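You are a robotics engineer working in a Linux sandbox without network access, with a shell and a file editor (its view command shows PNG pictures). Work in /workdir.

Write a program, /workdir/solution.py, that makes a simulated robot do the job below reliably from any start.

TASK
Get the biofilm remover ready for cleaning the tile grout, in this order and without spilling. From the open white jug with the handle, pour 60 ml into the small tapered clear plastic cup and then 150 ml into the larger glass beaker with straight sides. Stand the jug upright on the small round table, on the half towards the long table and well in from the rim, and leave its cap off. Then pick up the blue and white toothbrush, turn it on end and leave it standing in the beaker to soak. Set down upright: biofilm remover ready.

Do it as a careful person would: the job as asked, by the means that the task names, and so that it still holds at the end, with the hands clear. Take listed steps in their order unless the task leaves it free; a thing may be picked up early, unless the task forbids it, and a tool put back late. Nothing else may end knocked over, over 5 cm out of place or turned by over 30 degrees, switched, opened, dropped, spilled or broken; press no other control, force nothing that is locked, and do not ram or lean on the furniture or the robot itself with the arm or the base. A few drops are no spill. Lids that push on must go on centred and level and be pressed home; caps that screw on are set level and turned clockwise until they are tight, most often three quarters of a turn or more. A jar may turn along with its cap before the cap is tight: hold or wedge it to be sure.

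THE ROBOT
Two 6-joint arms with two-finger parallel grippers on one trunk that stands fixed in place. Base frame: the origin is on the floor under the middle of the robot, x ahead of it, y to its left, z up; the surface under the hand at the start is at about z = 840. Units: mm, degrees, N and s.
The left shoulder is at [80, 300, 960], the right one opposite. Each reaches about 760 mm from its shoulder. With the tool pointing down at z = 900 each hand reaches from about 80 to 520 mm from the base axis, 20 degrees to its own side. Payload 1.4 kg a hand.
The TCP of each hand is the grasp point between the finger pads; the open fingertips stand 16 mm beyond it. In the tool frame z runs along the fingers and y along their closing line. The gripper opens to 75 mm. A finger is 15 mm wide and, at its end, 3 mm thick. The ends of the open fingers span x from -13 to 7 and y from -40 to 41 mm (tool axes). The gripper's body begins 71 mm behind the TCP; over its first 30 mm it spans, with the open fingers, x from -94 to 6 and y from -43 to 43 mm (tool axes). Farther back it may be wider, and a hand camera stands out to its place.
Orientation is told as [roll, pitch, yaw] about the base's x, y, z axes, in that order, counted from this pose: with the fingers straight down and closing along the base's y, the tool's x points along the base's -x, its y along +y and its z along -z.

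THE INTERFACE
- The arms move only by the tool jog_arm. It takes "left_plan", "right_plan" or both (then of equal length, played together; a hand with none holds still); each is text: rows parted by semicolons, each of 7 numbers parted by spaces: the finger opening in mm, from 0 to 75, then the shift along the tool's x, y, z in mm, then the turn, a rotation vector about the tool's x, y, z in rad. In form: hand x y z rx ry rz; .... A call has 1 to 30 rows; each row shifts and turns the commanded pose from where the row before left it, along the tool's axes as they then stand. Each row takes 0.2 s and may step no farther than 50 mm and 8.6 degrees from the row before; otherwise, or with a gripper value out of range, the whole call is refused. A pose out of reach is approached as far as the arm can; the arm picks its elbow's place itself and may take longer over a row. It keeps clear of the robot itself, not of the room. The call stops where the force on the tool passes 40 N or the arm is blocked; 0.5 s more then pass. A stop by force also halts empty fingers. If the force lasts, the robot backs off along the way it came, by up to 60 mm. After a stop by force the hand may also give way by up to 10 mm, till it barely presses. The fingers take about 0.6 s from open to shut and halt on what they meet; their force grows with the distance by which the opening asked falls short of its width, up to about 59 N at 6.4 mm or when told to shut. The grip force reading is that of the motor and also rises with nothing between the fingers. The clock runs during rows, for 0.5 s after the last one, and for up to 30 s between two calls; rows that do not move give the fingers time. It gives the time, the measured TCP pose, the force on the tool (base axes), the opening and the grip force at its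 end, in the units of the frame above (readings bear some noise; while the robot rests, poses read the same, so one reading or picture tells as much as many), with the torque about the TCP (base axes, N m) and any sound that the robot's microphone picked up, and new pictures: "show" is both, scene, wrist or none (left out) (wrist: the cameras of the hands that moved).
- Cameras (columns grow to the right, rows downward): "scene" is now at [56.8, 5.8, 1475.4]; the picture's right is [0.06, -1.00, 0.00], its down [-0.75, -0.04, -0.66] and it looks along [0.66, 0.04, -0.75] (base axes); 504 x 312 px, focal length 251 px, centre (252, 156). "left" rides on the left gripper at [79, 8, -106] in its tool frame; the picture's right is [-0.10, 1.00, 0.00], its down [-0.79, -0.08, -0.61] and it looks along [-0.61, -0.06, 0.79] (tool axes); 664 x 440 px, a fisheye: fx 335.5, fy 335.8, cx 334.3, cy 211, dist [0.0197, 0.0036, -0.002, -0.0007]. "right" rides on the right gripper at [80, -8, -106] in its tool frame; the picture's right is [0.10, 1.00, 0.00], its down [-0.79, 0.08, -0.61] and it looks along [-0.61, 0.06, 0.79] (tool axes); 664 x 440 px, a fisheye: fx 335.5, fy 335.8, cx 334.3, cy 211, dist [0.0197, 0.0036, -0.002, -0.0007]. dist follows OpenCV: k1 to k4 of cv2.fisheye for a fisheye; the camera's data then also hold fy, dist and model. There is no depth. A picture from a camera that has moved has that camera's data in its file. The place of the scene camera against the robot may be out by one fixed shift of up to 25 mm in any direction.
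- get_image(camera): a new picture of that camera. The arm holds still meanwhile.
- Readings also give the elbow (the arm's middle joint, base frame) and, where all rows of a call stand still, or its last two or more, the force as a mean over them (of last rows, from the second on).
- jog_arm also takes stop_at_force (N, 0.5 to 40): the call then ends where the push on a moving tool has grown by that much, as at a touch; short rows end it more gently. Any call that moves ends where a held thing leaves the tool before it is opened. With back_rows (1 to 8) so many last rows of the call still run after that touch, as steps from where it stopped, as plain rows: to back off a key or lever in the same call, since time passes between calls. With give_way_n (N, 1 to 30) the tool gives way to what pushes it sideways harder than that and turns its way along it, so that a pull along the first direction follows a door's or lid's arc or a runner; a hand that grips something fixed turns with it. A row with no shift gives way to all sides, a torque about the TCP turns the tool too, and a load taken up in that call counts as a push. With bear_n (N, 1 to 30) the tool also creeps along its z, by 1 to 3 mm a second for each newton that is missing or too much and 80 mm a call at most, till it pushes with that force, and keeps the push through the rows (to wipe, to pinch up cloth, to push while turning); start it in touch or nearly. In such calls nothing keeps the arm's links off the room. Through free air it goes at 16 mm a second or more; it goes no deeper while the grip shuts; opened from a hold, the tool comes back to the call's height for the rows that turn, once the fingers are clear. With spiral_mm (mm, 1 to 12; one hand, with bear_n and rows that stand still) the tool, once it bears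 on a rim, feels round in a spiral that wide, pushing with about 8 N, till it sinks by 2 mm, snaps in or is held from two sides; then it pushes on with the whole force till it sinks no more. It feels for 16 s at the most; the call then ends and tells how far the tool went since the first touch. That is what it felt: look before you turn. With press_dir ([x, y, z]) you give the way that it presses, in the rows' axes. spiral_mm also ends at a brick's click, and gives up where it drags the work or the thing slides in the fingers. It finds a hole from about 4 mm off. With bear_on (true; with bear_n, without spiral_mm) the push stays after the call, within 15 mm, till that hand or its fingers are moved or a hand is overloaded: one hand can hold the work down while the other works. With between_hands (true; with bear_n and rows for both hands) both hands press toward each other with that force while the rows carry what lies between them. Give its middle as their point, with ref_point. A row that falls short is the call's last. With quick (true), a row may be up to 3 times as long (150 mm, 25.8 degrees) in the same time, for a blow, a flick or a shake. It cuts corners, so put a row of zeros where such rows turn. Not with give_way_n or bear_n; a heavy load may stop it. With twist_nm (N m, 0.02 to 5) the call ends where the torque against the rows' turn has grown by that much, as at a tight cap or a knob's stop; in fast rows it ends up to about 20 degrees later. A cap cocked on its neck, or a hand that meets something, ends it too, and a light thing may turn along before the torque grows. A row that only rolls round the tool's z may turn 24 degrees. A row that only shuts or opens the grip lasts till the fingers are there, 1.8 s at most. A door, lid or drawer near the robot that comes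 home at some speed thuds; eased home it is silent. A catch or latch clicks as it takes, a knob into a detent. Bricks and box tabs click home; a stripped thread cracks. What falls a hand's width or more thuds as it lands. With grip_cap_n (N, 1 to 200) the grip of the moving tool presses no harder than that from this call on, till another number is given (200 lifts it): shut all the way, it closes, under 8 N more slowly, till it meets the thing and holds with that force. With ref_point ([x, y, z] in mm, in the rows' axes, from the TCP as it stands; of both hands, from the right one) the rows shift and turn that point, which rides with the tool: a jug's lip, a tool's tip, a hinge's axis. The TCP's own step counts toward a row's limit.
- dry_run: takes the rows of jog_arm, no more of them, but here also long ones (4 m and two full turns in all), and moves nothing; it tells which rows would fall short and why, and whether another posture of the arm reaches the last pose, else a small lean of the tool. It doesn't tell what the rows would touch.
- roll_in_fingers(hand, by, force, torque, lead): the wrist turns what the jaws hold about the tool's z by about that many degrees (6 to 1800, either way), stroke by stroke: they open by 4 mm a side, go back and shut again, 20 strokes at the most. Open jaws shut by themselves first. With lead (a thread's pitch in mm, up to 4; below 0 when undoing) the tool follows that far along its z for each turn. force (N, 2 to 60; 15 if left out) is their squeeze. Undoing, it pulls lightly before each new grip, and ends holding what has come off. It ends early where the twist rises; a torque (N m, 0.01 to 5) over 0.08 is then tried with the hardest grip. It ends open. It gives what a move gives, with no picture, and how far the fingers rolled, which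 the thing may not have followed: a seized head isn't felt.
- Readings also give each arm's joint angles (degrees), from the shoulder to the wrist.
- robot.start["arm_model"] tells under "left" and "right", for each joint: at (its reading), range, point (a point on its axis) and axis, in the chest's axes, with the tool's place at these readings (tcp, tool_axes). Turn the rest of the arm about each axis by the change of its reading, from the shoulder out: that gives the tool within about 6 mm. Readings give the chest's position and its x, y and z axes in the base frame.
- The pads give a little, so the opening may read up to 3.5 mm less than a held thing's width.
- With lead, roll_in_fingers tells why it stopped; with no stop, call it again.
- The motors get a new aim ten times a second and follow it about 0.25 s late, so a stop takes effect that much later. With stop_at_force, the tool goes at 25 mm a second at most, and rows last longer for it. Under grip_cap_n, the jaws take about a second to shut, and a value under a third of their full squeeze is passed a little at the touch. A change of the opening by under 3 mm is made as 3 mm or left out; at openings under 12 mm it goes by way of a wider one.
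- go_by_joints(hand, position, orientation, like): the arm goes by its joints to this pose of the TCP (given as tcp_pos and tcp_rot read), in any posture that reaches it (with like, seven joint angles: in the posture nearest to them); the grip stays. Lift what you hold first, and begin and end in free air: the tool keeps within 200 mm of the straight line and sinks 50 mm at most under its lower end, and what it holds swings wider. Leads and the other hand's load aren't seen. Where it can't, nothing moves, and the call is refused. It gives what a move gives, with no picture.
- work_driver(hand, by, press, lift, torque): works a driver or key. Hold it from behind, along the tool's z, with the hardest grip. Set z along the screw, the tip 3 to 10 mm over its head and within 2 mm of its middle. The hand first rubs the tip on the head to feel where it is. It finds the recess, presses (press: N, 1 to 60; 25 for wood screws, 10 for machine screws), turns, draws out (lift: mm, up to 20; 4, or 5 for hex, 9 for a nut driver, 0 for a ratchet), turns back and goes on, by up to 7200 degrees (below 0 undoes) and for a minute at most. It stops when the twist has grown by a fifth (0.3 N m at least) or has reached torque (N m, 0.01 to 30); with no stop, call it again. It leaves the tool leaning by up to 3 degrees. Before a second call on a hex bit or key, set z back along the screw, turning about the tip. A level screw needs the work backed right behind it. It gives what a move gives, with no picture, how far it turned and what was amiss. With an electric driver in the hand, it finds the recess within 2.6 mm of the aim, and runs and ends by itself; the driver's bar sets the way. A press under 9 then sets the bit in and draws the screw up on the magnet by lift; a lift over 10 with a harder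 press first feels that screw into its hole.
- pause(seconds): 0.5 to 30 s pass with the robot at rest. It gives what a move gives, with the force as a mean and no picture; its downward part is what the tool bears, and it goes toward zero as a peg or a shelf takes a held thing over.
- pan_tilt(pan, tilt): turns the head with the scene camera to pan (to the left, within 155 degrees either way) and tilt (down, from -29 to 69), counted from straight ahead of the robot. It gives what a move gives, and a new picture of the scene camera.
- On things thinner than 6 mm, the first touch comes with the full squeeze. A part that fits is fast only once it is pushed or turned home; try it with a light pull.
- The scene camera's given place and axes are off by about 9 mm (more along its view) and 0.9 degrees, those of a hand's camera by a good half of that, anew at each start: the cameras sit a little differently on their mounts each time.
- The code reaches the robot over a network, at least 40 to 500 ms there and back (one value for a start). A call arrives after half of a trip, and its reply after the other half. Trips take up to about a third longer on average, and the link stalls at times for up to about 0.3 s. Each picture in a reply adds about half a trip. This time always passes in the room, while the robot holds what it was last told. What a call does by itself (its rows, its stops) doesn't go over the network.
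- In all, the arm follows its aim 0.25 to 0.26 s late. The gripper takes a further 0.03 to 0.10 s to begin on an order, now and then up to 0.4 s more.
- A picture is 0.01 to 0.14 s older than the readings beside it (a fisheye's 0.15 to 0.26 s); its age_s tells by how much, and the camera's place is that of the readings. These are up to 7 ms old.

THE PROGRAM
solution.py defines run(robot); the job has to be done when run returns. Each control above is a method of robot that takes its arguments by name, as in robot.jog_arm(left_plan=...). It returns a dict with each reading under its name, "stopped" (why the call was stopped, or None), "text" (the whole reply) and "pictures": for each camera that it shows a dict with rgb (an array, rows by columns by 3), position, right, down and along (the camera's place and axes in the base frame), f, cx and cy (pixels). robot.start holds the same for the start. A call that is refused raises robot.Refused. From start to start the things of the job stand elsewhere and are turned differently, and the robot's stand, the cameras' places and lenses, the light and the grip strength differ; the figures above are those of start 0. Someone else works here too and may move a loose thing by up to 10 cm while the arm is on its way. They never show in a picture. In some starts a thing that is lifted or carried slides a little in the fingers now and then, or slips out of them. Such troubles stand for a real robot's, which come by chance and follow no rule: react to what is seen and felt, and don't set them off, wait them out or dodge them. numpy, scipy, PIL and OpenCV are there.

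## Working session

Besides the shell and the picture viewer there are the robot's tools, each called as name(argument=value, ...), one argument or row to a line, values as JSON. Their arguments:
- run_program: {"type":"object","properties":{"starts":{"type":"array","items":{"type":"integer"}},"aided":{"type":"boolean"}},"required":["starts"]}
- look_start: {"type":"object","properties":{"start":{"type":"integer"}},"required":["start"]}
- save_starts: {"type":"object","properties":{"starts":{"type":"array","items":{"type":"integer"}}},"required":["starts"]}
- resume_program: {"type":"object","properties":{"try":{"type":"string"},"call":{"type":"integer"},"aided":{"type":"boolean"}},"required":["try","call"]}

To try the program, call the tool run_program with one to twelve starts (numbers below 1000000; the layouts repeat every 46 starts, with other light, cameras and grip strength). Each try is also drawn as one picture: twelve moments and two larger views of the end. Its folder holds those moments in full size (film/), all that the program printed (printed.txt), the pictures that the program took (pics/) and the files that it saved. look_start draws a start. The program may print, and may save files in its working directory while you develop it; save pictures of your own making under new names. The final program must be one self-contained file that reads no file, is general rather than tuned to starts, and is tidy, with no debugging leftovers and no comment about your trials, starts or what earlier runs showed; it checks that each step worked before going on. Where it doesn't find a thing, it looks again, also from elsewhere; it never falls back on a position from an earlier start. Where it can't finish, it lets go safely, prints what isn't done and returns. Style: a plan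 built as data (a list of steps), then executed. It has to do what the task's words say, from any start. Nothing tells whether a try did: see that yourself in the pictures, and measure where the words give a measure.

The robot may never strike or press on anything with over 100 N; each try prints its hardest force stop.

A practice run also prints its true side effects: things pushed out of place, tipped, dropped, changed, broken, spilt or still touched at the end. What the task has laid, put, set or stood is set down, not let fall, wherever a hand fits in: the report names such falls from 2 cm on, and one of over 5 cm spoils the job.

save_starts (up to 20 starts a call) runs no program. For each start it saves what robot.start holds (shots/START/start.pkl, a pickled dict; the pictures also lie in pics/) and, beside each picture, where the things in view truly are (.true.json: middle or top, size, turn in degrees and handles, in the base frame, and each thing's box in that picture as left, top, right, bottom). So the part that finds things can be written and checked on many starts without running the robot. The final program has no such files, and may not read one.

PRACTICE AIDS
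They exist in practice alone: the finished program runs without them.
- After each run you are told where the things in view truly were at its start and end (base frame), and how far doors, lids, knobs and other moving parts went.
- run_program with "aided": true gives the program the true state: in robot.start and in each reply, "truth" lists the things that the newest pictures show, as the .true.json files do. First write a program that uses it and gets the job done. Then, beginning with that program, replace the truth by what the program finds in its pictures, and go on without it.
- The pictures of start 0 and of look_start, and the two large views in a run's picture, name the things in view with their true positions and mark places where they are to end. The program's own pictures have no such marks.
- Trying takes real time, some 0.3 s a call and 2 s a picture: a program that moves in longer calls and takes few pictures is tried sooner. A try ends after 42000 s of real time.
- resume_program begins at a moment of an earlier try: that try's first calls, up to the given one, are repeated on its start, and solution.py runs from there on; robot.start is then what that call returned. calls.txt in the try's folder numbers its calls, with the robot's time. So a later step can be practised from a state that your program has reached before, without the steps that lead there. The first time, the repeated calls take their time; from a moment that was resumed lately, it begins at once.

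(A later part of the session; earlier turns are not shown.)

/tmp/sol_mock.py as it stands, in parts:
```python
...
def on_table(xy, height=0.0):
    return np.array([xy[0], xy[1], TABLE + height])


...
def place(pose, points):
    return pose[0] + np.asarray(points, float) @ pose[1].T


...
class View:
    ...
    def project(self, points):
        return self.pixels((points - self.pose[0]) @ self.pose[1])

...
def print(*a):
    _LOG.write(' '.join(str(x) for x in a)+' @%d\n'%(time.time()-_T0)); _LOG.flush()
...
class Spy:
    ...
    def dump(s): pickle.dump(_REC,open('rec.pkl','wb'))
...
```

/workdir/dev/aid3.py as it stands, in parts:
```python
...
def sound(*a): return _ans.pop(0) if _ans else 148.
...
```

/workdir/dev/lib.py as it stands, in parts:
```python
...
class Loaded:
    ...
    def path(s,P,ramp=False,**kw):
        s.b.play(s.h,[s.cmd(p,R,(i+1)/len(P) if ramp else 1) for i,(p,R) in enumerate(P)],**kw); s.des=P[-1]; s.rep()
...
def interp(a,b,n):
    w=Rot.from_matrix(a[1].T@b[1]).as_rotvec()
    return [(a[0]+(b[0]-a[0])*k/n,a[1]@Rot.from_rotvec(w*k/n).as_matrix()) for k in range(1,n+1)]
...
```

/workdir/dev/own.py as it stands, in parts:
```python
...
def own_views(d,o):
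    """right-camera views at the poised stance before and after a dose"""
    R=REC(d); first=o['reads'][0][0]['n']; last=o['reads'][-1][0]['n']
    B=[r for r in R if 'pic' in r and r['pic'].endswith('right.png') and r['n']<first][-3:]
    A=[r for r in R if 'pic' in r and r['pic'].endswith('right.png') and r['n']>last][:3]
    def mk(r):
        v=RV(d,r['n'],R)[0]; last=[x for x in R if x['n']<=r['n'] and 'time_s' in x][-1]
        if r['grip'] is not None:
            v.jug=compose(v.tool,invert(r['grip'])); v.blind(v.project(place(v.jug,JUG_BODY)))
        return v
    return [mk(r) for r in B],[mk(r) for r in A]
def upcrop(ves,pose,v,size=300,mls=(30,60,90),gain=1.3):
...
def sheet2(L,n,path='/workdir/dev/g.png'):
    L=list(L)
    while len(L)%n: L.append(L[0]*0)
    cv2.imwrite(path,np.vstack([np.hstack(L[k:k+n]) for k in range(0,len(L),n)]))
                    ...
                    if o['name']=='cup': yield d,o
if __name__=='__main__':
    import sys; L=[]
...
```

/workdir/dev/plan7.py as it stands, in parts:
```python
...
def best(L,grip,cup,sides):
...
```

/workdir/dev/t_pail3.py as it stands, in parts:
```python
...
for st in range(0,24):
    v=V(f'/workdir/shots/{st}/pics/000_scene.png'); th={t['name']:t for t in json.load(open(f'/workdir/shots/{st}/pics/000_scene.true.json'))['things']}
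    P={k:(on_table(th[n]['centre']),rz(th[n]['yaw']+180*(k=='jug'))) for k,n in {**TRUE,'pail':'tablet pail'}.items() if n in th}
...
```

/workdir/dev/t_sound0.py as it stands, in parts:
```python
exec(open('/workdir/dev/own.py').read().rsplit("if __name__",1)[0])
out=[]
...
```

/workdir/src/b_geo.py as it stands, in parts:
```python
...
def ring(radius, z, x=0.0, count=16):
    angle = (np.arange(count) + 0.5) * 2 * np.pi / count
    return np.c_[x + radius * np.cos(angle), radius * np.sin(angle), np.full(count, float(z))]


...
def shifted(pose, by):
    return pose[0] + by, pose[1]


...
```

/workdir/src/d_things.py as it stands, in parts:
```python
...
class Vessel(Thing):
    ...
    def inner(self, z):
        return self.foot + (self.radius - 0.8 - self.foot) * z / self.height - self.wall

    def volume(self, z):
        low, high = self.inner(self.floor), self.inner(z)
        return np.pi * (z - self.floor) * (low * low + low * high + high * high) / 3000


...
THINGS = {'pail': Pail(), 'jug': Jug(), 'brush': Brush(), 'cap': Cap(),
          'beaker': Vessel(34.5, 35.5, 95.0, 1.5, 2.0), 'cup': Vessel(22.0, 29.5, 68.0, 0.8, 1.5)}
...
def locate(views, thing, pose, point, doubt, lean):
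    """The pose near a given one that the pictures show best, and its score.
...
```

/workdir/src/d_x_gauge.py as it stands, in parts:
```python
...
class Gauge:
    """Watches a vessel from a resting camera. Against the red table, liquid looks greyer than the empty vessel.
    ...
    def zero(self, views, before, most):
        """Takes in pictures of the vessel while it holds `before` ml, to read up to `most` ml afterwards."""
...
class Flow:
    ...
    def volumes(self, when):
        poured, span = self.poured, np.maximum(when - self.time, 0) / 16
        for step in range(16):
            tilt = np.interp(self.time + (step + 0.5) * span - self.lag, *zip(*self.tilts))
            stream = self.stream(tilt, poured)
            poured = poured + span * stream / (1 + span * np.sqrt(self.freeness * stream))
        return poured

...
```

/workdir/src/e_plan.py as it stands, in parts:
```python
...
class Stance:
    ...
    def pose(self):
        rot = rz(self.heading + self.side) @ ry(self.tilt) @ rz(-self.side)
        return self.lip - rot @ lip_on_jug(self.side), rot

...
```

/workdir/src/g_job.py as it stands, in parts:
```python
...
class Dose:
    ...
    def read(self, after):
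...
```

```bash
cd /workdir; cat dev/env.py; cat dev/rec.py; cat dev/gd.py | head -60; cat runs/034_start336/pics/094_right.json; sed -n 60,116p runs/034_start336/calls.txt | tr '\n' ';'; cat runs/034_start336/printed.txt; ls runs/034_start336/film; grep -n "class View" -A60 src/c_vis.py; stat -c '%y' runs/034_start*/printed.txt
```

```text
import sys,glob,time,json,pickle,os; sys.path.insert(0,'/workdir/dev')
exec(''.join(open(f).read() for f in sorted(glob.glob('/workdir/src/[a-f]_*.py'))))
from cam import load; from lay import layout
def V(path,opening=75):
    v=View(load(path))
    for h in ('left','right'):
        if path.endswith(h+'.png'): v.cover(h,opening)
    return v
def bgr(v): return np.clip(v.rgb[:,:,::-1],0,255).astype(np.uint8).copy()
def dots(im,uv,col=(0,255,0),sc=1,r=1):
    for p in np.reshape(uv,(-1,2)):
        if np.abs(p).max()<5000: cv2.circle(im,(int((p[0]+.5)*sc*16),int((p[1]+.5)*sc*16)),int(r*16),col,-1,cv2.LINE_AA,4)
def sheet(ims,nc,path='/workdir/dev/g.png',sc=1):
    h=max(i.shape[0] for i in ims); w=max(i.shape[1] for i in ims)
    ims=[cv2.copyMakeBorder(i,0,h-i.shape[0],0,w-i.shape[1],0) for i in ims]
    while len(ims)%nc: ims.append(ims[0]*0)
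    g=np.vstack([np.hstack(ims[i:i+nc]) for i in range(0,len(ims),nc)])
    cv2.imwrite(path,g if sc==1 else cv2.resize(g,None,fx=sc,fy=sc,interpolation=cv2.INTER_AREA))
np.set_printoptions(precision=1,suppress=True,linewidth=170)
exec(open('/workdir/dev/env.py').read())
TRUE=dict(jug='biofilm remover jug',beaker='lab beaker',cup='dosing cup',brush='toothbrush',cap='jug cap')
from cam import with_pics
def REC(d): return with_pics(f'/workdir/runs/{d}')
def rpy(r): return rz(r[2])@ry(r[1])@rx(r[0])@FINGERS_DOWN
def readpose(r,h): return np.array(r[h+'_tcp_pos']),rpy(r[h+'_tcp_rot'])
def tr(r,n):
    for t in r.get('truth') or []:
        if t['name']==TRUE.get(n,n): return t
def true_jug(t,R0):
    c=np.array(t['centre']); hv=np.array(t['handles'][0])-c
    def res(w):
        R=turn(w)@R0
        return np.r_[R@[-28.5,0,84]-hv,1.5*wrap(bearing(-R[:,0])-t['yaw']),1.5*(math.degrees(math.acos(min(1,R[2,2])))-t['tilt'])]
    R=turn(least_squares(res,np.zeros(3)+1e-2).x)@R0
    return c-R@[0,0,98],R
def RV(d,n,R=None):
    """view of call n with the pose that the program believed, and the record"""
    R=R or REC(d); r=[x for x in R if x['n']==n][0]; cam=r['pic'][:-4].split('_')[-1]; v=View(load(r['pic'])); v.reported=v.pose
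    if cam!='scene':
        last=[x for x in R if x['n']<=n and 'time_s' in x][-1]; v.read=readpose(last,cam); v.pivot=v.read[0]; v.cover(cam,last[cam+'_width'])
        v.mount=compose(invert(v.read),v.reported); v.tool=compose(v.read,r['error'][cam]) if 'error' in r else (v.read[0]+r['fix'][cam][0],v.read[1]@r['fix'][cam][1]); v.pivot=v.tool[0]; v.pose=compose(v.tool,v.mount); v.time=last['time_s']
    return v,r
def truths(R,n):
    T={}
    for x in R:
        if x['n']<=n:
            for t in x.get('truth') or []: T[t['name']]=t
    out={k:(on_table(T[v]['centre']),rz(T[v]['yaw']+180*(k=='jug'))) for k,v in TRUE.items() if v in T}
    if 'pail handle' in T: out['pail']=(on_table(T['pail handle']['pivot']),rz(0))
    return out
def show(im,v,thing,pose,col=(0,255,0),sc=1,r=.7):
    eye=place(invert(pose),v.pose[0]); o=thing.outline(eye)
    if len(o): dots(im,v.project(place(pose,o[:,:3])),col,sc,r)
    else: dots(im,v.project(place(pose,thing.marks(eye)[0][1])),col,sc,r)
def crop(im,uv,w=100,h=None):
    h=h or w; u,v=np.clip(uv,[w,h],[im.shape[1]-w,im.shape[0]-h]).astype(int); return im[v-h:v+h,u-w:u+w].copy()
exec(open('/workdir/dev/rec.py').read())
def doses(d):
    """(name, gauge, zero views, [(rec, view)]) for each dose of a run"""
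    R=REC(d); out=[]; zs=[]
    for r in R:
        if 'pic' not in r: continue
        if r['stack'][-2]=='__init__':
            if len(zs)==3: zs=[]
            zs.append(RV(d,r['n'],R)[0])
            if len(zs)==3: out.append(dict(run=d,zero=zs,reads=[],places=r['places']))
        elif 'dose' in r: out[-1]['reads'].append((r,RV(d,r['n'],R)[0])); out[-1]['name']=r['dose']['name']
    for o in out:
        if 'name' in o:
            o['pose']=o['places'][o['name']]; o['vessel']=THINGS[o['name']]
    return [o for o in out if 'name' in o]
def vcrop(o,v,size=200,marks=False,gain=1.0):
    ves=o['vessel']; c=v.project(place(o['pose'],[0,0,ves.height*.55])); h=int(np.linalg.norm(v.project(place(o['pose'],[0,0,ves.height]))-v.project(o['pose'][0]))*.85)
    im=np.clip(v.rgb[:,:,::-1]*gain,0,255).astype(np.uint8); sc=size/(2*h)
    M=np.array([[-sc,0,size*.4+sc*c[0]],[0,-sc,size/2+sc*c[1]]]); im=cv2.warpAffine(im,M,(int(size*.8),size),flags=cv2.INTER_CUBIC)
    if marks:
        for ml in ((30,60,90) if o['name']=='cup' else (50,100,150,200)):
            z=np.interp(ml,ves.volume(np.arange(90.)),np.arange(90.))
            for p in v.project(place(o['pose'],ring(ves.inner(z),z,count=24))): cv2.circle(im,tuple((M@np.r_[p,1]).round().astype(int)),1,(0,255,255) if ml in(60,150) else (255,255,0),-1)
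    return im
def old_doses(d):
    R=REC(d); out=[]
    for name in ('cup','beaker'):
        L=[r for r in R if 'pic' in r and r['pic'].endswith('left.png') and r.get('tag') and r['tag'][0]==name and r['tag'][1] not in(42,'after')]
        if len(L)<4: continue
        v0,r=RV(d,L[0]['n'],R); pose,sc=locate(v0,THINGS[name],r['places'][name],np.array([0,0,40.]),10,1.5)
        if sc>.25: out.append(dict(run=d,name=name,zero=[v0],pose=pose,vessel=THINGS[name],reads=[(r,RV(d,r['n'],R)[0]) for r in L[1:]]))
    return out
def all_doses():
    p='/tmp/doses.pkl'
    runs=[os.path.basename(x) for x in sorted(glob.glob('/workdir/runs/0*')) if os.path.basename(x)[:3]=='024' or os.path.basename(x)[:3]>='026']
    for d in runs:
        for o in (old_doses(d) if d<'025' else doses(d)): yield o
{"position": [576.2, -179.6, 996.8], "right": [-0.1634, 0.6842, -0.7107], "down": [-0.4414, 0.5936, 0.6729], "along": [0.8823, 0.4237, 0.2051], "f": 335.5, "cx": 334.3, "cy": 211.0, "fy": 335.8, "dist": [0.0197, 0.0036, -0.002, -0.0007], "model": "fisheye", "age_s": 0.217}60 125.9 s pause;61 126.9 s go_by_joints;62 127.3 s get_image;63 128.5 s go_by_joints;64 128.9 s get_image;65 130.1 s go_by_joints;66 130.5 s get_image;67 131.0 s get_image;68 131.4 s get_image;69 131.9 s get_image;70 132.3 s get_image;71 132.8 s get_image;72 134.8 s go_by_joints;73 135.9 s get_image;74 136.7 s get_image;75 137.5 s get_image;76 138.8 s go_by_joints;77 139.6 s get_image;78 141.2 s go_by_joints;79 141.9 s get_image;80 143.5 s go_by_joints;81 144.2 s get_image;82 145.9 s go_by_joints;83 146.4 s get_image;84 147.9 s go_by_joints;85 148.5 s get_image;86 150.0 s go_by_joints;87 151.2 s go_by_joints;88 151.6 s get_image;89 153.2 s go_by_joints;90 153.7 s get_image;91 155.3 s go_by_joints;92 155.9 s get_image;93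 164.7 s jog_arm;94 166.1 s pause;95 166.8 s get_image;96 170.2 s go_by_joints;97 170.7 s get_image;98 172.3 s go_by_joints;99 172.8 s get_image;100 174.3 s go_by_joints;101 174.8 s get_image;102 176.2 s go_by_joints;103 176.7 s get_image;104 178.3 s go_by_joints;105 178.8 s get_image;106 179.3 s get_image;107 181.3 s go_by_joints;108 181.8 s get_image;109 182.2 s get_image;110 184.3 s go_by_joints;111 184.8 s get_image;112 185.3 s get_image;113 187.3 s pause;114 187.6 s get_image;115 188.0 s get_image;116 188.5 s get_image;Biofilm remover ready: about 54 ml in the cup, 142 ml in the beaker.
00_0s.png
01_18s.png
02_60s.png
03_78s.png
04_109s.png
05_129s.png
06_165s.png
07_194s.png
08_240s.png
09_301s.png
10_384s.png
11_457s.png
25:class View:
26-    """A picture with its camera. `pose` starts as the robot reports it and can be corrected from what is seen."""
27-
28-    def __init__(self, picture):
29-        self.rgb = np.asarray(picture['rgb'], np.float32)
30-        axes = np.array([picture['right'], picture['down'], picture['along']], float).T
31-        self.pose = np.array(picture['position'], float), Rotation.from_matrix(axes).as_matrix()
32-        self.pivot = self.pose[0]
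33-        self.focal = np.array([picture['f'], picture.get('fy', picture['f'])])
34-        self.centre = np.array([picture['cx'], picture['cy']]) - 0.5
35-        self.lens = picture.get('dist') if picture.get('model') == 'fisheye' else None
36-        self.age = picture.get('age_s', 0.0)
37-        self.open = np.ones(self.rgb.shape[:2], np.float32)
38-        self.fields = {}
39-
40-    def bend(self, angle):
41-        k, square = self.lens, angle * angle
42-        return angle * (1 + square * (k[0] + square * (k[1] + square * (k[2] + square * k[3]))))
43-
44-    def pixels(self, local):
45-        """Pixel positions of points given in the camera's frame."""
46-        if self.lens is None:
47-            scale = 1 / np.maximum(local[..., 2:], 1.0)
48-        else:
49-            off = np.hypot(local[..., :1], local[..., 1:2]) + 1e-6
50-            scale = self.bend(np.minimum(np.arctan2(off, local[..., 2:]), 1.5)) / off
51-        return self.centre + self.focal * scale * local[..., :2]
52-
53-    def project(self, points):
54-        return self.pixels((points - self.pose[0]) @ self.pose[1])
55-
56-    def rays(self, uv):
57-        """Directions, in the camera's frame, of pixel positions."""
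58-        flat = (uv - self.centre) / self.focal
59-        off = np.linalg.norm(flat, axis=-1, keepdims=True) + 1e-9
60-        angle = np.arctan(off) if self.lens is None else off
61-        for _ in range(0 if self.lens is None else 3):
62-            angle = angle * off / self.bend(angle)
63-        return np.concatenate([flat / off * np.sin(angle), np.cos(angle)], -1)
64-
65-    def ground(self, uv, height=0.0):
66-        """Where the rays through pixels meet a level plane; very far away for those that do not."""
67-        rays = self.rays(uv) @ self.pose[1].T
68-        return self.pose[0] + rays * (self.pose[0][2] - TABLE - height) / np.maximum(-rays[..., 2:], 1e-3)
69-
70-    def field(self, name):
71-        if name not in self.fields:
72-            self.fields[name] = getattr(self, 'make_' + name)().astype(np.float32)
73-        return self.fields[name]
74-
75-    def make_smooth(self):
76-        return blur(self.rgb, 0.7)
77-
78-    def make_red(self):
79-        r, g, _ = cv2.split(self.field('smooth'))
80-        return np.clip(((r - g) / (r + g + 12) - 0.12) / 0.16, 0, 1)
81-
82-    def make_blue(self):
83-        r, g, b = cv2.split(blur(self.rgb, 0.6))
84-        return np.clip((b - np.maximum(r, g)) / (b + r + 12) / 0.14, 0, 1)
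85-
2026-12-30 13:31:23.613793109 +0000
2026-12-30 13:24:31.129811633 +0000
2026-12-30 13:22:04.765818206 +0000
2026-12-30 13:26:27.473806408 +0000
```

View /workdir/runs/034_start336/film.png

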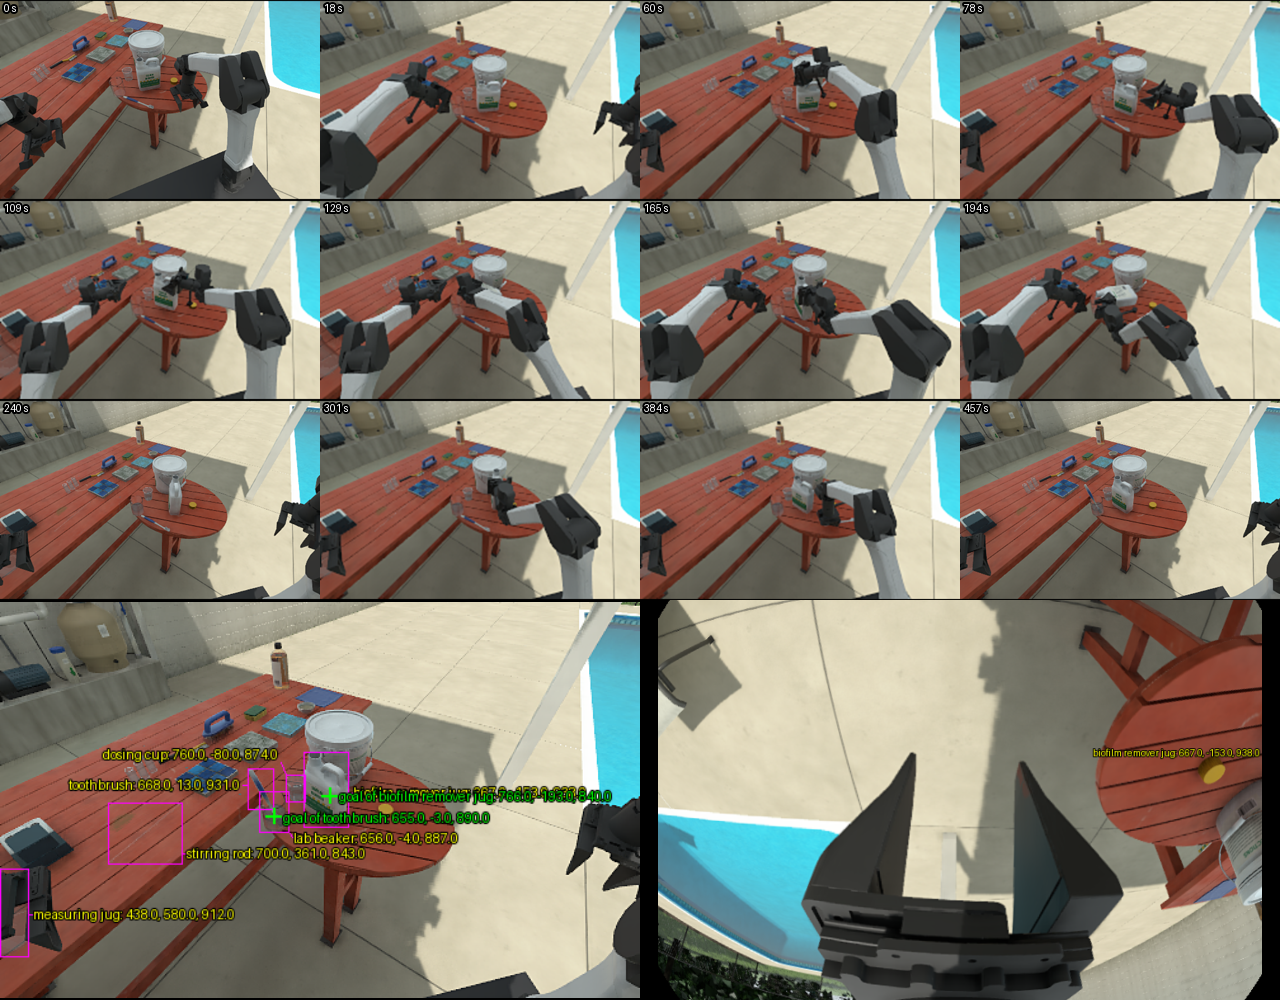

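```bash
cd /workdir; cat > dev/truth.py <<'EOF'
# (cup xy, beaker xy) from the reports of clean runs
TRUTH={'034_start336':((760,-80),(656,-4)),'034_start342':((730,-52),(621,32)),'034_start350':((706,-93),(621,32)),'034_start301':((668,12),(621,102))}
EOF
cat > dev/amounts.py <<'EOF'
exec(open('/workdir/dev/own.py').read().split("if __name__")[0]); exec(open('/workdir/dev/truth.py').read())
import sys
def seq(d):
    P=sorted(p for p in glob.glob(f'/workdir/runs/{d}/pics/*.png') if not p.endswith('scene.png')); out=[]; run=0
    for k,p in enumerate(P):
        if p.endswith('left.png'): run+=1
        else:
            if run>=7: out.append((P[k-run:k],[q for q in P[k:k+4] if q.endswith('right.png')]))
            run=0
    return out
def fit(v,name,xy):
    ves=THINGS[name]; p0=(on_table([*xy,0]),np.eye(3)); best=None
    for dx in (0,-14,14):
        for dz in (0,-14,14):
            p=shifted(p0,v.pose[1][:,0]*dx+v.pose[1][:,1]*dz)
            r=locate([v],ves,p,np.array([0,0,40.]),12,2.0)
            if best is None or r[1]>best[1]: best=r
    return best
if __name__=='__main__':
  for name,k,ml in (('cup',0,60),('beaker',1,150)):
    L=[]
    for d in [d for d in TRUTH if d.startswith(sys.argv[1])]:
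        S=seq(d)
        if len(S)!=2: print(d,'doses',len(S))
        lefts,rights=S[0 if k==0 else -1]
        for p in (rights[0],lefts[-1]):
            v=V(p,60 if p.endswith('right.png') else 16); pose,sc=fit(v,name,TRUTH[d][k]); s=sound(v,THINGS[name],pose,ml+50)
            im=upcrop(THINGS[name],pose,v,400,(ml,)); cv2.putText(im,'%s %s s%.2f %s'%(d.split('start')[1],os.path.basename(p)[:5],sc,s and round(s)),(3,16),0,.55,(255,255,255),2); L.append(im); print(d,name,p[-13:],round(sc,2),s)
    sheet2(L,4,f'/workdir/dev/g_{name}.png')
EOF
time python3 dev/amounts.py 034
```

```text
034_start336 cup 094_right.png 0.21 None
034_start336 cup /092_left.png 0.73 None
034_start342 cup 077_right.png 0.23 None
034_start342 cup /075_left.png 0.77 None
034_start350 cup 095_right.png 0.42 42.770031546741556
034_start350 cup /093_left.png 0.74 None
034_start301 cup 112_right.png 0.32 52.44351706564554
034_start301 cup /110_left.png 0.75 45.49178244515916
034_start336 beaker 161_right.png 0.4 None
034_start336 beaker /158_left.png 0.59 144.9723553006173
034_start342 beaker 158_right.png 0.31 158.73800757666254
034_start342 beaker /156_left.png 0.62 154.43548875281124
034_start350 beaker 164_right.png 0.45 128.63474003503595
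034_start350 beaker /162_left.png 0.56 134.65271254822207
034_start301 beaker 195_right.png 0.31 172.51066560780635
034_start301 beaker /193_left.png 0.6 151.85430583064428
real	0m33.241s
user	0m32.382s
sys	0m1.108s
```

View /workdir/dev/g_cup.png

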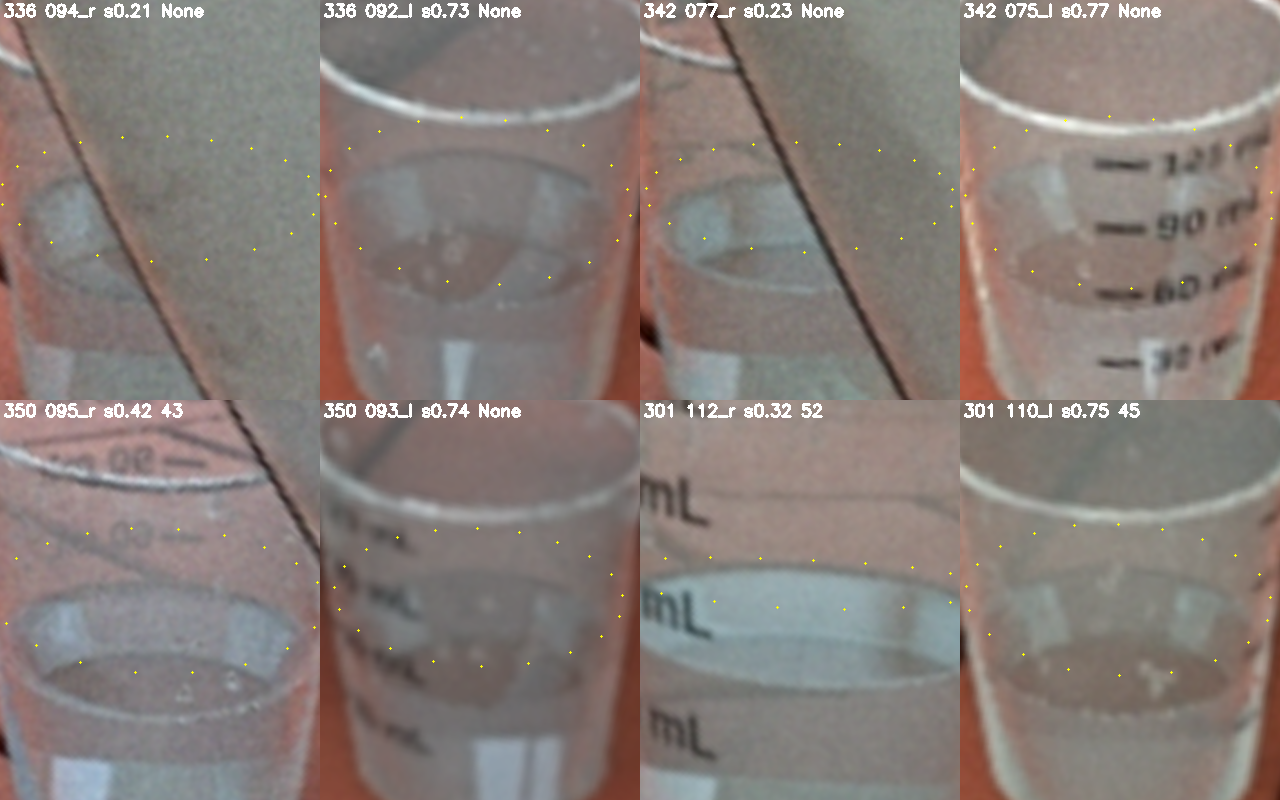

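View /workdir/dev/g_beaker.png

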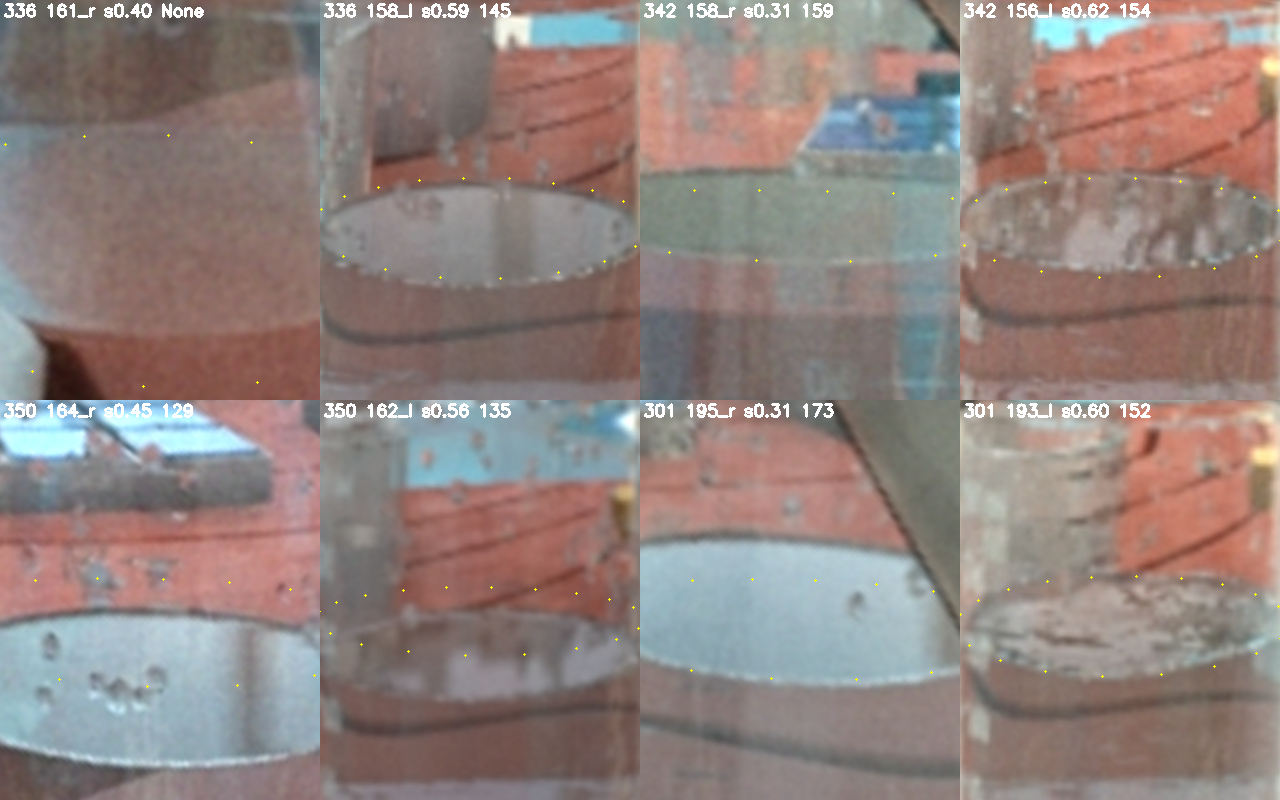

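```bash
cd /workdir; cat > dev/calls.py <<'EOF'
import sys,glob,os
for d in sorted(glob.glob(f'/workdir/runs/{sys.argv[1]}_start*')):
    pics=sorted(os.path.basename(p) for p in glob.glob(d+'/pics/*.png') if not os.path.basename(p).startswith('000'))
    calls=[l.split() for l in open(d+'/calls.txt')]; k=0; s=''
    n=sum(c[3] in('get_image','pan_tilt') for c in calls)
    for c in calls:
        if c[3] in('get_image','pan_tilt'):
            s+=pics[k][4].upper() if k<len(pics) else '?'; 
            if k<len(pics) and pics[k][4]=='r': s+=pics[k][:3].lstrip('0')
            k+=1
        else: s+={'jog_arm':'j','go_by_joints':'g','pause':'p'}.get(c[3],'x')
    print(d[-12:],n,len(pics),s,'\n')
EOF
python3 dev/calls.py 034; sed -n '/^class Pour/,/^def plan_pours/p' src/e_plan.py; grep -n "def picture" -A22 src/f_arm.py
```

```text
034_start301 110 110 jjjjSjLjLjjR16jjjR21jjjjjjjjR32jjjjR39jR41jjjjR47gR50jjpLgR57gR60gR62gR64gR67gR69LgR72LgR76LpLLLpgLgLLgLLLLLLLLLLLLLLLLgLLLgR112gR114ggggggR123gR125gR127gR129gR131gR134jpLgR140gR142gR144gR147gR149gR151LgR154LgR157LpLLLpggLgLgLLLLLgLLgLLLLLLLLLgLLLgR195gR197gR200gR202gR204gR206gR208jgR212gR214gR216ggggggjjjR227jR229jjR233jjjjjjjjjjjR246jjR250jjjjjjjpLjjjjjpLjpLjjjjjjjjLjj 

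034_start336 95 95 jjjjSjLjLjjR16jjjR21jjjjjjjR31jjR36jjR39jjjjR46gR48jjpLgR56gR58ggR61LgR65LgR68LpLLLpgLgLgLLLLLLgLLLgR94gR96gR99gR101gR103ggR107gR109gR111jpLgR117gR119gR122gR124gR126LgR129LgR133LpLLLpgLgLgLLgLLLgLLgLLLgR161gR163gR165gR167gR169gR172gR174jgR177gpjjjjSjLjLjjR193jjR197jR199jjjjR204gR206jgR210gR212gR214ggggggjjjR225jR227jjjR231jjjjjjjjjjjjR246jjR249jjjjjjjpLjjjjjpLjpLjjjjjjjjLjj 

034_start342 91 91 jjjjSjLjLjjR16jjR20jR22jjjjR28gR30jjpLgR38ggR41ggR44LgR48LgR51LpLLLpgLgLgLLgLLLLgLLLgR77gR80ggggggR88gR90gR93ggR96gR98gR100jpLgR106gR108gR111gR113gR115LgR118LgR121LpLLLpgLgLgLLgLLgLLgLLLLLLLLLgLLLgR158gR161gR163gR165gR167gR169jgR173gR175ggggggjjjR186jR189jR191jjR194jjjjjjjjjjjR208jjR212jjjjjjjpLjjjjjpLjpLjjjjjjjjLjj 

034_start350 85 85 jjjjSjLjLjjR16jjR20jjjjjjjjR31jjR35jjR38jjjjR44gR46jjpLgR53gR56gR58gR60gR63gR65gR67LgR70LgR74LpLLLpgLgLgLLLgLLLgR95gR98ggggggR106gR108gR110gR112gR114gR117jpLgR123gR125gR127gR130gR132gR134LgR137LgR140LpLLLpgLgLgLgLgLgLLLgR164gR166ggggggR174gR176gR178gR180gR182gR185jgR188gR190gggR195ggggggjjjR206jR208jjR211jjjjjjjjjjR224jjR228jjjjjpLjjjjjpLjpLjjjjjLjj 

class Pour:
    """A way of pouring: the lip stays just short of a vessel's middle, as low as the jug and the hand allow."""

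    def __init__(self, site, name, spot, heading, side):
        self.site, self.name, self.spot, self.heading, self.side = site, name, spot, heading, side
        self.onset = float(np.interp(side, [20, 40, 60, 80, 100], [55.5, 59.2, 65.3, 72.9, 79.7]))
        self.ml_a_degree = float(np.interp(side, [20, 60, 90], [36, 30, 28]))
        self.onset += (name == 'beaker') * 60 / self.ml_a_degree
        self.lip = on_table(spot, THINGS[name].height + LIP_GAP) - LIP_BEHIND * towards(heading + side)
        self.lip = max((self.at(self.onset + more).lip for more in (2, 8)), key=lambda lip: lip[2])

    def at(self, tilt):
        margin = np.interp(self.onset - tilt, [0, 30], [7, 15])
        return self.site.cleared(Stance(self.lip, self.heading, self.side, tilt), margin)

    def poised(self):
        """Half tilted and a little high, where the holding hand's camera sees the vessel too."""
        stance = self.at(44.0)
        return stance.raised(max(0.0, self.lip[2] + 25 - stance.lip[2]))

    def peeks(self):
        """Stances with more and more of the vessel showing past the jug."""
        poised = self.poised()
        return [poised.but(lip=poised.lip + more * (UP - 0.2 * towards(self.heading))) for more in (0, 26, 52)]

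    def stances(self):
        return [self.poised()] + [self.at(self.onset + more) for more in (-9, 2, 8)]


def plan_pours(site, name, vessel):
38:    def picture(self, rest=0.4, fingers=True):
39-        """A view from the hand once it has rested, blind where its own gripper is, or only the gripper's body."""
40-        time.sleep(rest)
41-        view = View(self.robot.get_image(camera=self.hand)['pictures'][self.hand])
42-        view.cover(self.hand, self.width if fingers else 160)
43-        self.read = compose(view.pose, invert(self.mount))
44-        view.pose, view.pivot = compose(self.pose, self.mount), self.pose[0]
45-        return view
46-
47-    def correct(self, pose):
48-        self.offset, self.twist = pose[0] - self.read[0], self.read[1].T @ pose[1]
49-
50-    def learn(self, view):
51-        """Takes over what a corrected picture tells about the tool's true pose."""
52-        self.correct(compose(view.pose, invert(self.mount)))
53-        self.offset[2] *= 0.6
54-
55-    def play(self, commands, **options):
56-        """Sends commanded poses as rows; False if the arm was stopped on the way.
57-
58-        Rows count from the last command, so where the arm falls short, it is told anew where it is.
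59-        """
60-        for first in range(0, len(commands), 30):
```

```bash
cd /workdir; cat > dev/amounts2.py <<'EOF'
exec(open('/workdir/dev/amounts.py').read().split("if __name__")[0])
def wide(ves,pose,v,size=420,ml=60,gain=1.35):
    a,b=v.project(pose[0]),v.project(place(pose,[0,0,ves.height])); c=(a+b)/2; u=(b-a); L=np.linalg.norm(u); u/=L
    sc=size*.68/L; A=sc*np.array([[-u[1],u[0]],[-u[0],-u[1]]]); M=np.c_[A,np.array([size*.38,size*.5])-A@c]
    im=cv2.warpAffine(np.clip(v.rgb[:,:,::-1]*gain,0,255).astype(np.uint8),M,(int(size*.76),size),flags=cv2.INTER_CUBIC)
    z=np.interp(ml,ves.volume(np.arange(90.)),np.arange(90.))
    for P,col in ((ring(ves.inner(z),z,count=20),(0,255,255)),(ves.rim[::3,:3],(0,255,0))):
        for p in v.project(place(pose,P)): cv2.circle(im,tuple((M@np.r_[p,1]).round().astype(int)),1,col,-1)
    return im
if __name__=='__main__':
    L=[]
    for a in sys.argv[1:]:
        d,name,n=a.split(':'); k=name=='beaker'; ml=150 if k else 60; p=glob.glob(f'/workdir/runs/{d}/pics/{int(n):03d}_*.png')[0]
        v=V(p,60 if p.endswith('right.png') else 16); pose,sc=fit(v,name,TRUTH[d][k]); s=sound(v,THINGS[name],pose,ml+50)
        im=wide(THINGS[name],pose,v,ml=ml); cv2.putText(im,'%s %s s%.2f %s'%(d.split('start')[1],os.path.basename(p)[:5],sc,s and round(s)),(3,16),0,.55,(255,255,255),2); L.append(im)
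    sheet2(L,4)
EOF
R=034_start; time python3 dev/amounts2.py ${R}336:cup:96 ${R}336:cup:99 ${R}342:cup:80 ${R}342:cup:90 ${R}350:cup:98 ${R}350:cup:106 ${R}301:cup:114 ${R}301:cup:123 ${R}350:beaker:166 ${R}350:beaker:174 ${R}301:beaker:197 ${R}336:beaker:163
```

```text
Traceback (most recent call last):
  File "/workdir/dev/amounts2.py", line 1, in <module>
    exec(open('/workdir/dev/amounts.py').read().split("if __name__")[0])
    ~~~~^^^^^^^^^^^^^^^^^^^^^^^^^^^^^^^^^^^^^^^^^^^^^^^^^^^^^^^^^^^^^^^^
  File "<string>", line 1
    exec(open('/workdir/dev/own.py').read().split("
                                                  ^
SyntaxError: unterminated string literal (detected at line 1)

real	0m0.072s
user	0m0.060s
sys	0m0.008s
```

View /workdir/dev/g.png

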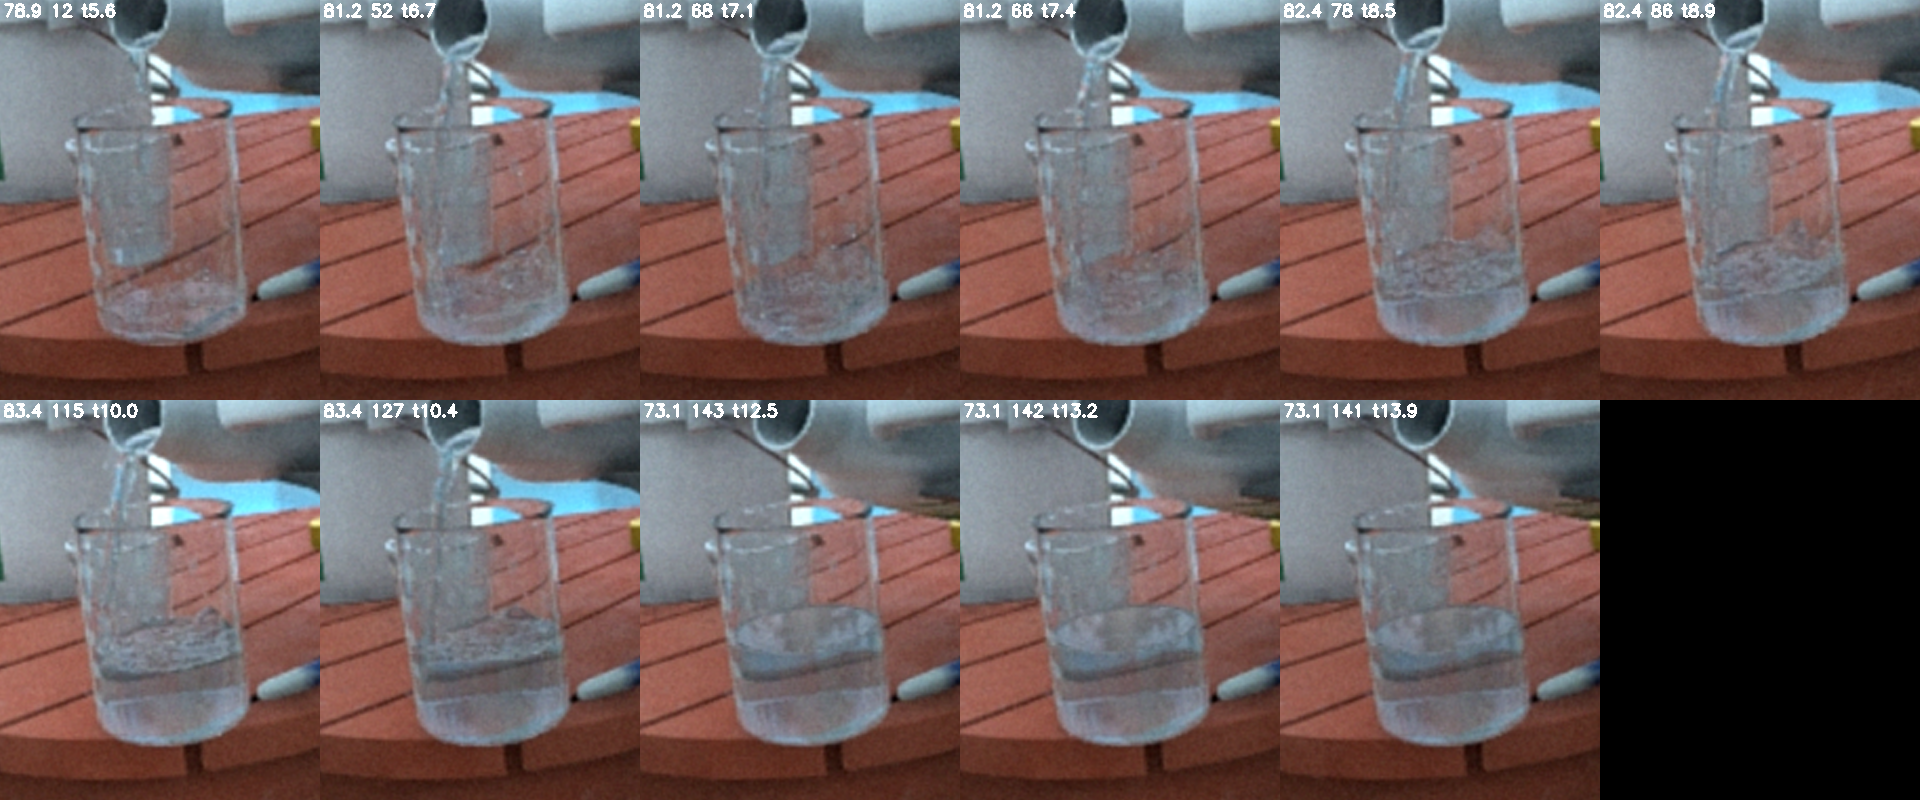

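```bash
cd /workdir; sed -i "1s/.*/exec(open('\/workdir\/dev\/amounts.py').read().rsplit('\\\\nif __name__',1)[0])/" dev/amounts2.py; head -1 dev/amounts2.py; R=034_start; time python3 dev/amounts2.py ${R}336:cup:96 ${R}336:cup:99 ${R}342:cup:80 ${R}342:cup:90 ${R}350:cup:98 ${R}350:cup:106 ${R}301:cup:114 ${R}301:cup:123 ${R}350:beaker:166 ${R}350:beaker:174 ${R}301:beaker:197 ${R}336:beaker:163
```

```text
exec(open('/workdir/dev/amounts.py').read().rsplit('\nif __name__',1)[0])
real	0m22.722s
user	0m22.113s
sys	0m0.787s
```

View /workdir/dev/g.png

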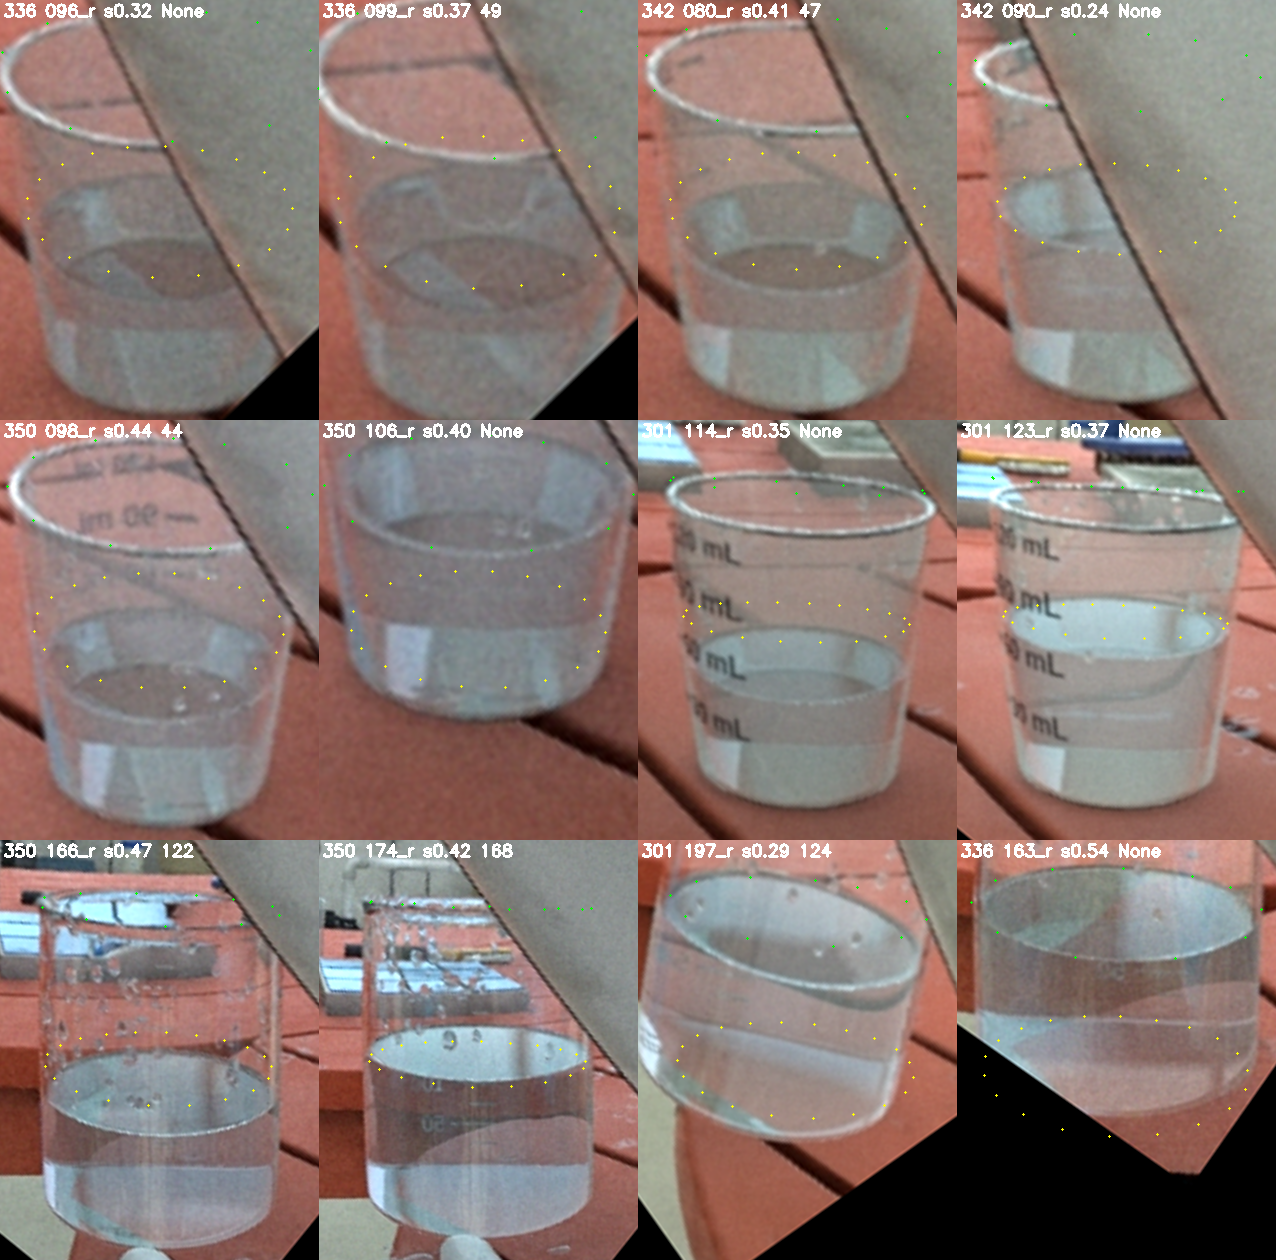

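```bash
cd /workdir; cat > dev/t_g34.py <<'EOF'
exec(open('/workdir/dev/amounts2.py').read().rsplit('\nif __name__',1)[0])
C=[]
for d in TRUTH:
    S=seq(d)
    for k,name in enumerate(('cup','beaker')):
        lefts=S[0 if k==0 else -1][0]; vs=[V(p,16 if k==0 else 75) for p in lefts]
        pose,sc=fit(vs[1],name,TRUTH[d][k]); pose,sc=locate([vs[1]],THINGS[name],pose,np.array([0,0,40.]),3,0.5)
        C.append((d,name,lefts,pose))
        g=Gauge(vs[1],THINGS[name],pose); g.zero(vs[1:4],0.0,1.25*(60,150)[k]+20)
        print(d,name,'%.2f'%sc,'eye',g.eye,[int(g.volumes[g.read(v).argmax()]) for v in vs[4:]])
pickle.dump(C,open('/tmp/c34.pkl','wb'))
L=[]
for d,name,lefts,pose in C:
    if name=='cup':
        for p in [lefts[1]]+lefts[-7:]: L.append(wide(THINGS[name],pose,V(p,16),280))
sheet2(L,8)
EOF
time python3 dev/t_g34.py
```

```text
034_start336 cup 0.82 eye [ -5.9 238.6 194. ] [0, 0, 2, 22, 27, 33, 37, 46, 51, 51, 51]
034_start336 beaker 0.62 eye [-79.9 207.5 114.8] [0, 0, 11, 46, 66, 73, 82, 113, 123, 145, 145, 145]
034_start342 cup 0.82 eye [ 51.2 216.4 193.8] [0, 0, 2, 2, 2, 31, 35, 63, 72, 73, 73]
034_start342 beaker 0.62 eye [-59.2 215.6 117.3] [0, 0, 63, 8, 27, 47, 80, 75, 108, 109, 121, 120, 123, 126, 130, 135, 140, 154, 154, 154]
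034_start350 cup 0.80 eye [ 45.6 268.7 203.8] [0, 0, 13, 22, 42, 62, 62, 62]
034_start350 beaker 0.64 eye [-56.2 226.6 104.8] [0, 0, 0, 71, 132, 125, 121, 121]
034_start301 cup 0.86 eye [ 36.5 231.6 186.6] [0, 2, 2, 22, 15, 18, 24, 24, 48, 44, 27, 30, 51, 31, 52, 51, 54, 45, 56, 68, 67, 68]
034_start301 beaker 0.69 eye [-69.6 233.2 124. ] [0, 0, 61, 47, 61, 23, 44, 58, 75, 109, 108, 108, 120, 123, 125, 130, 133, 135, 154, 154, 152]
real	0m19.296s
user	0m18.905s
sys	0m0.565s
```

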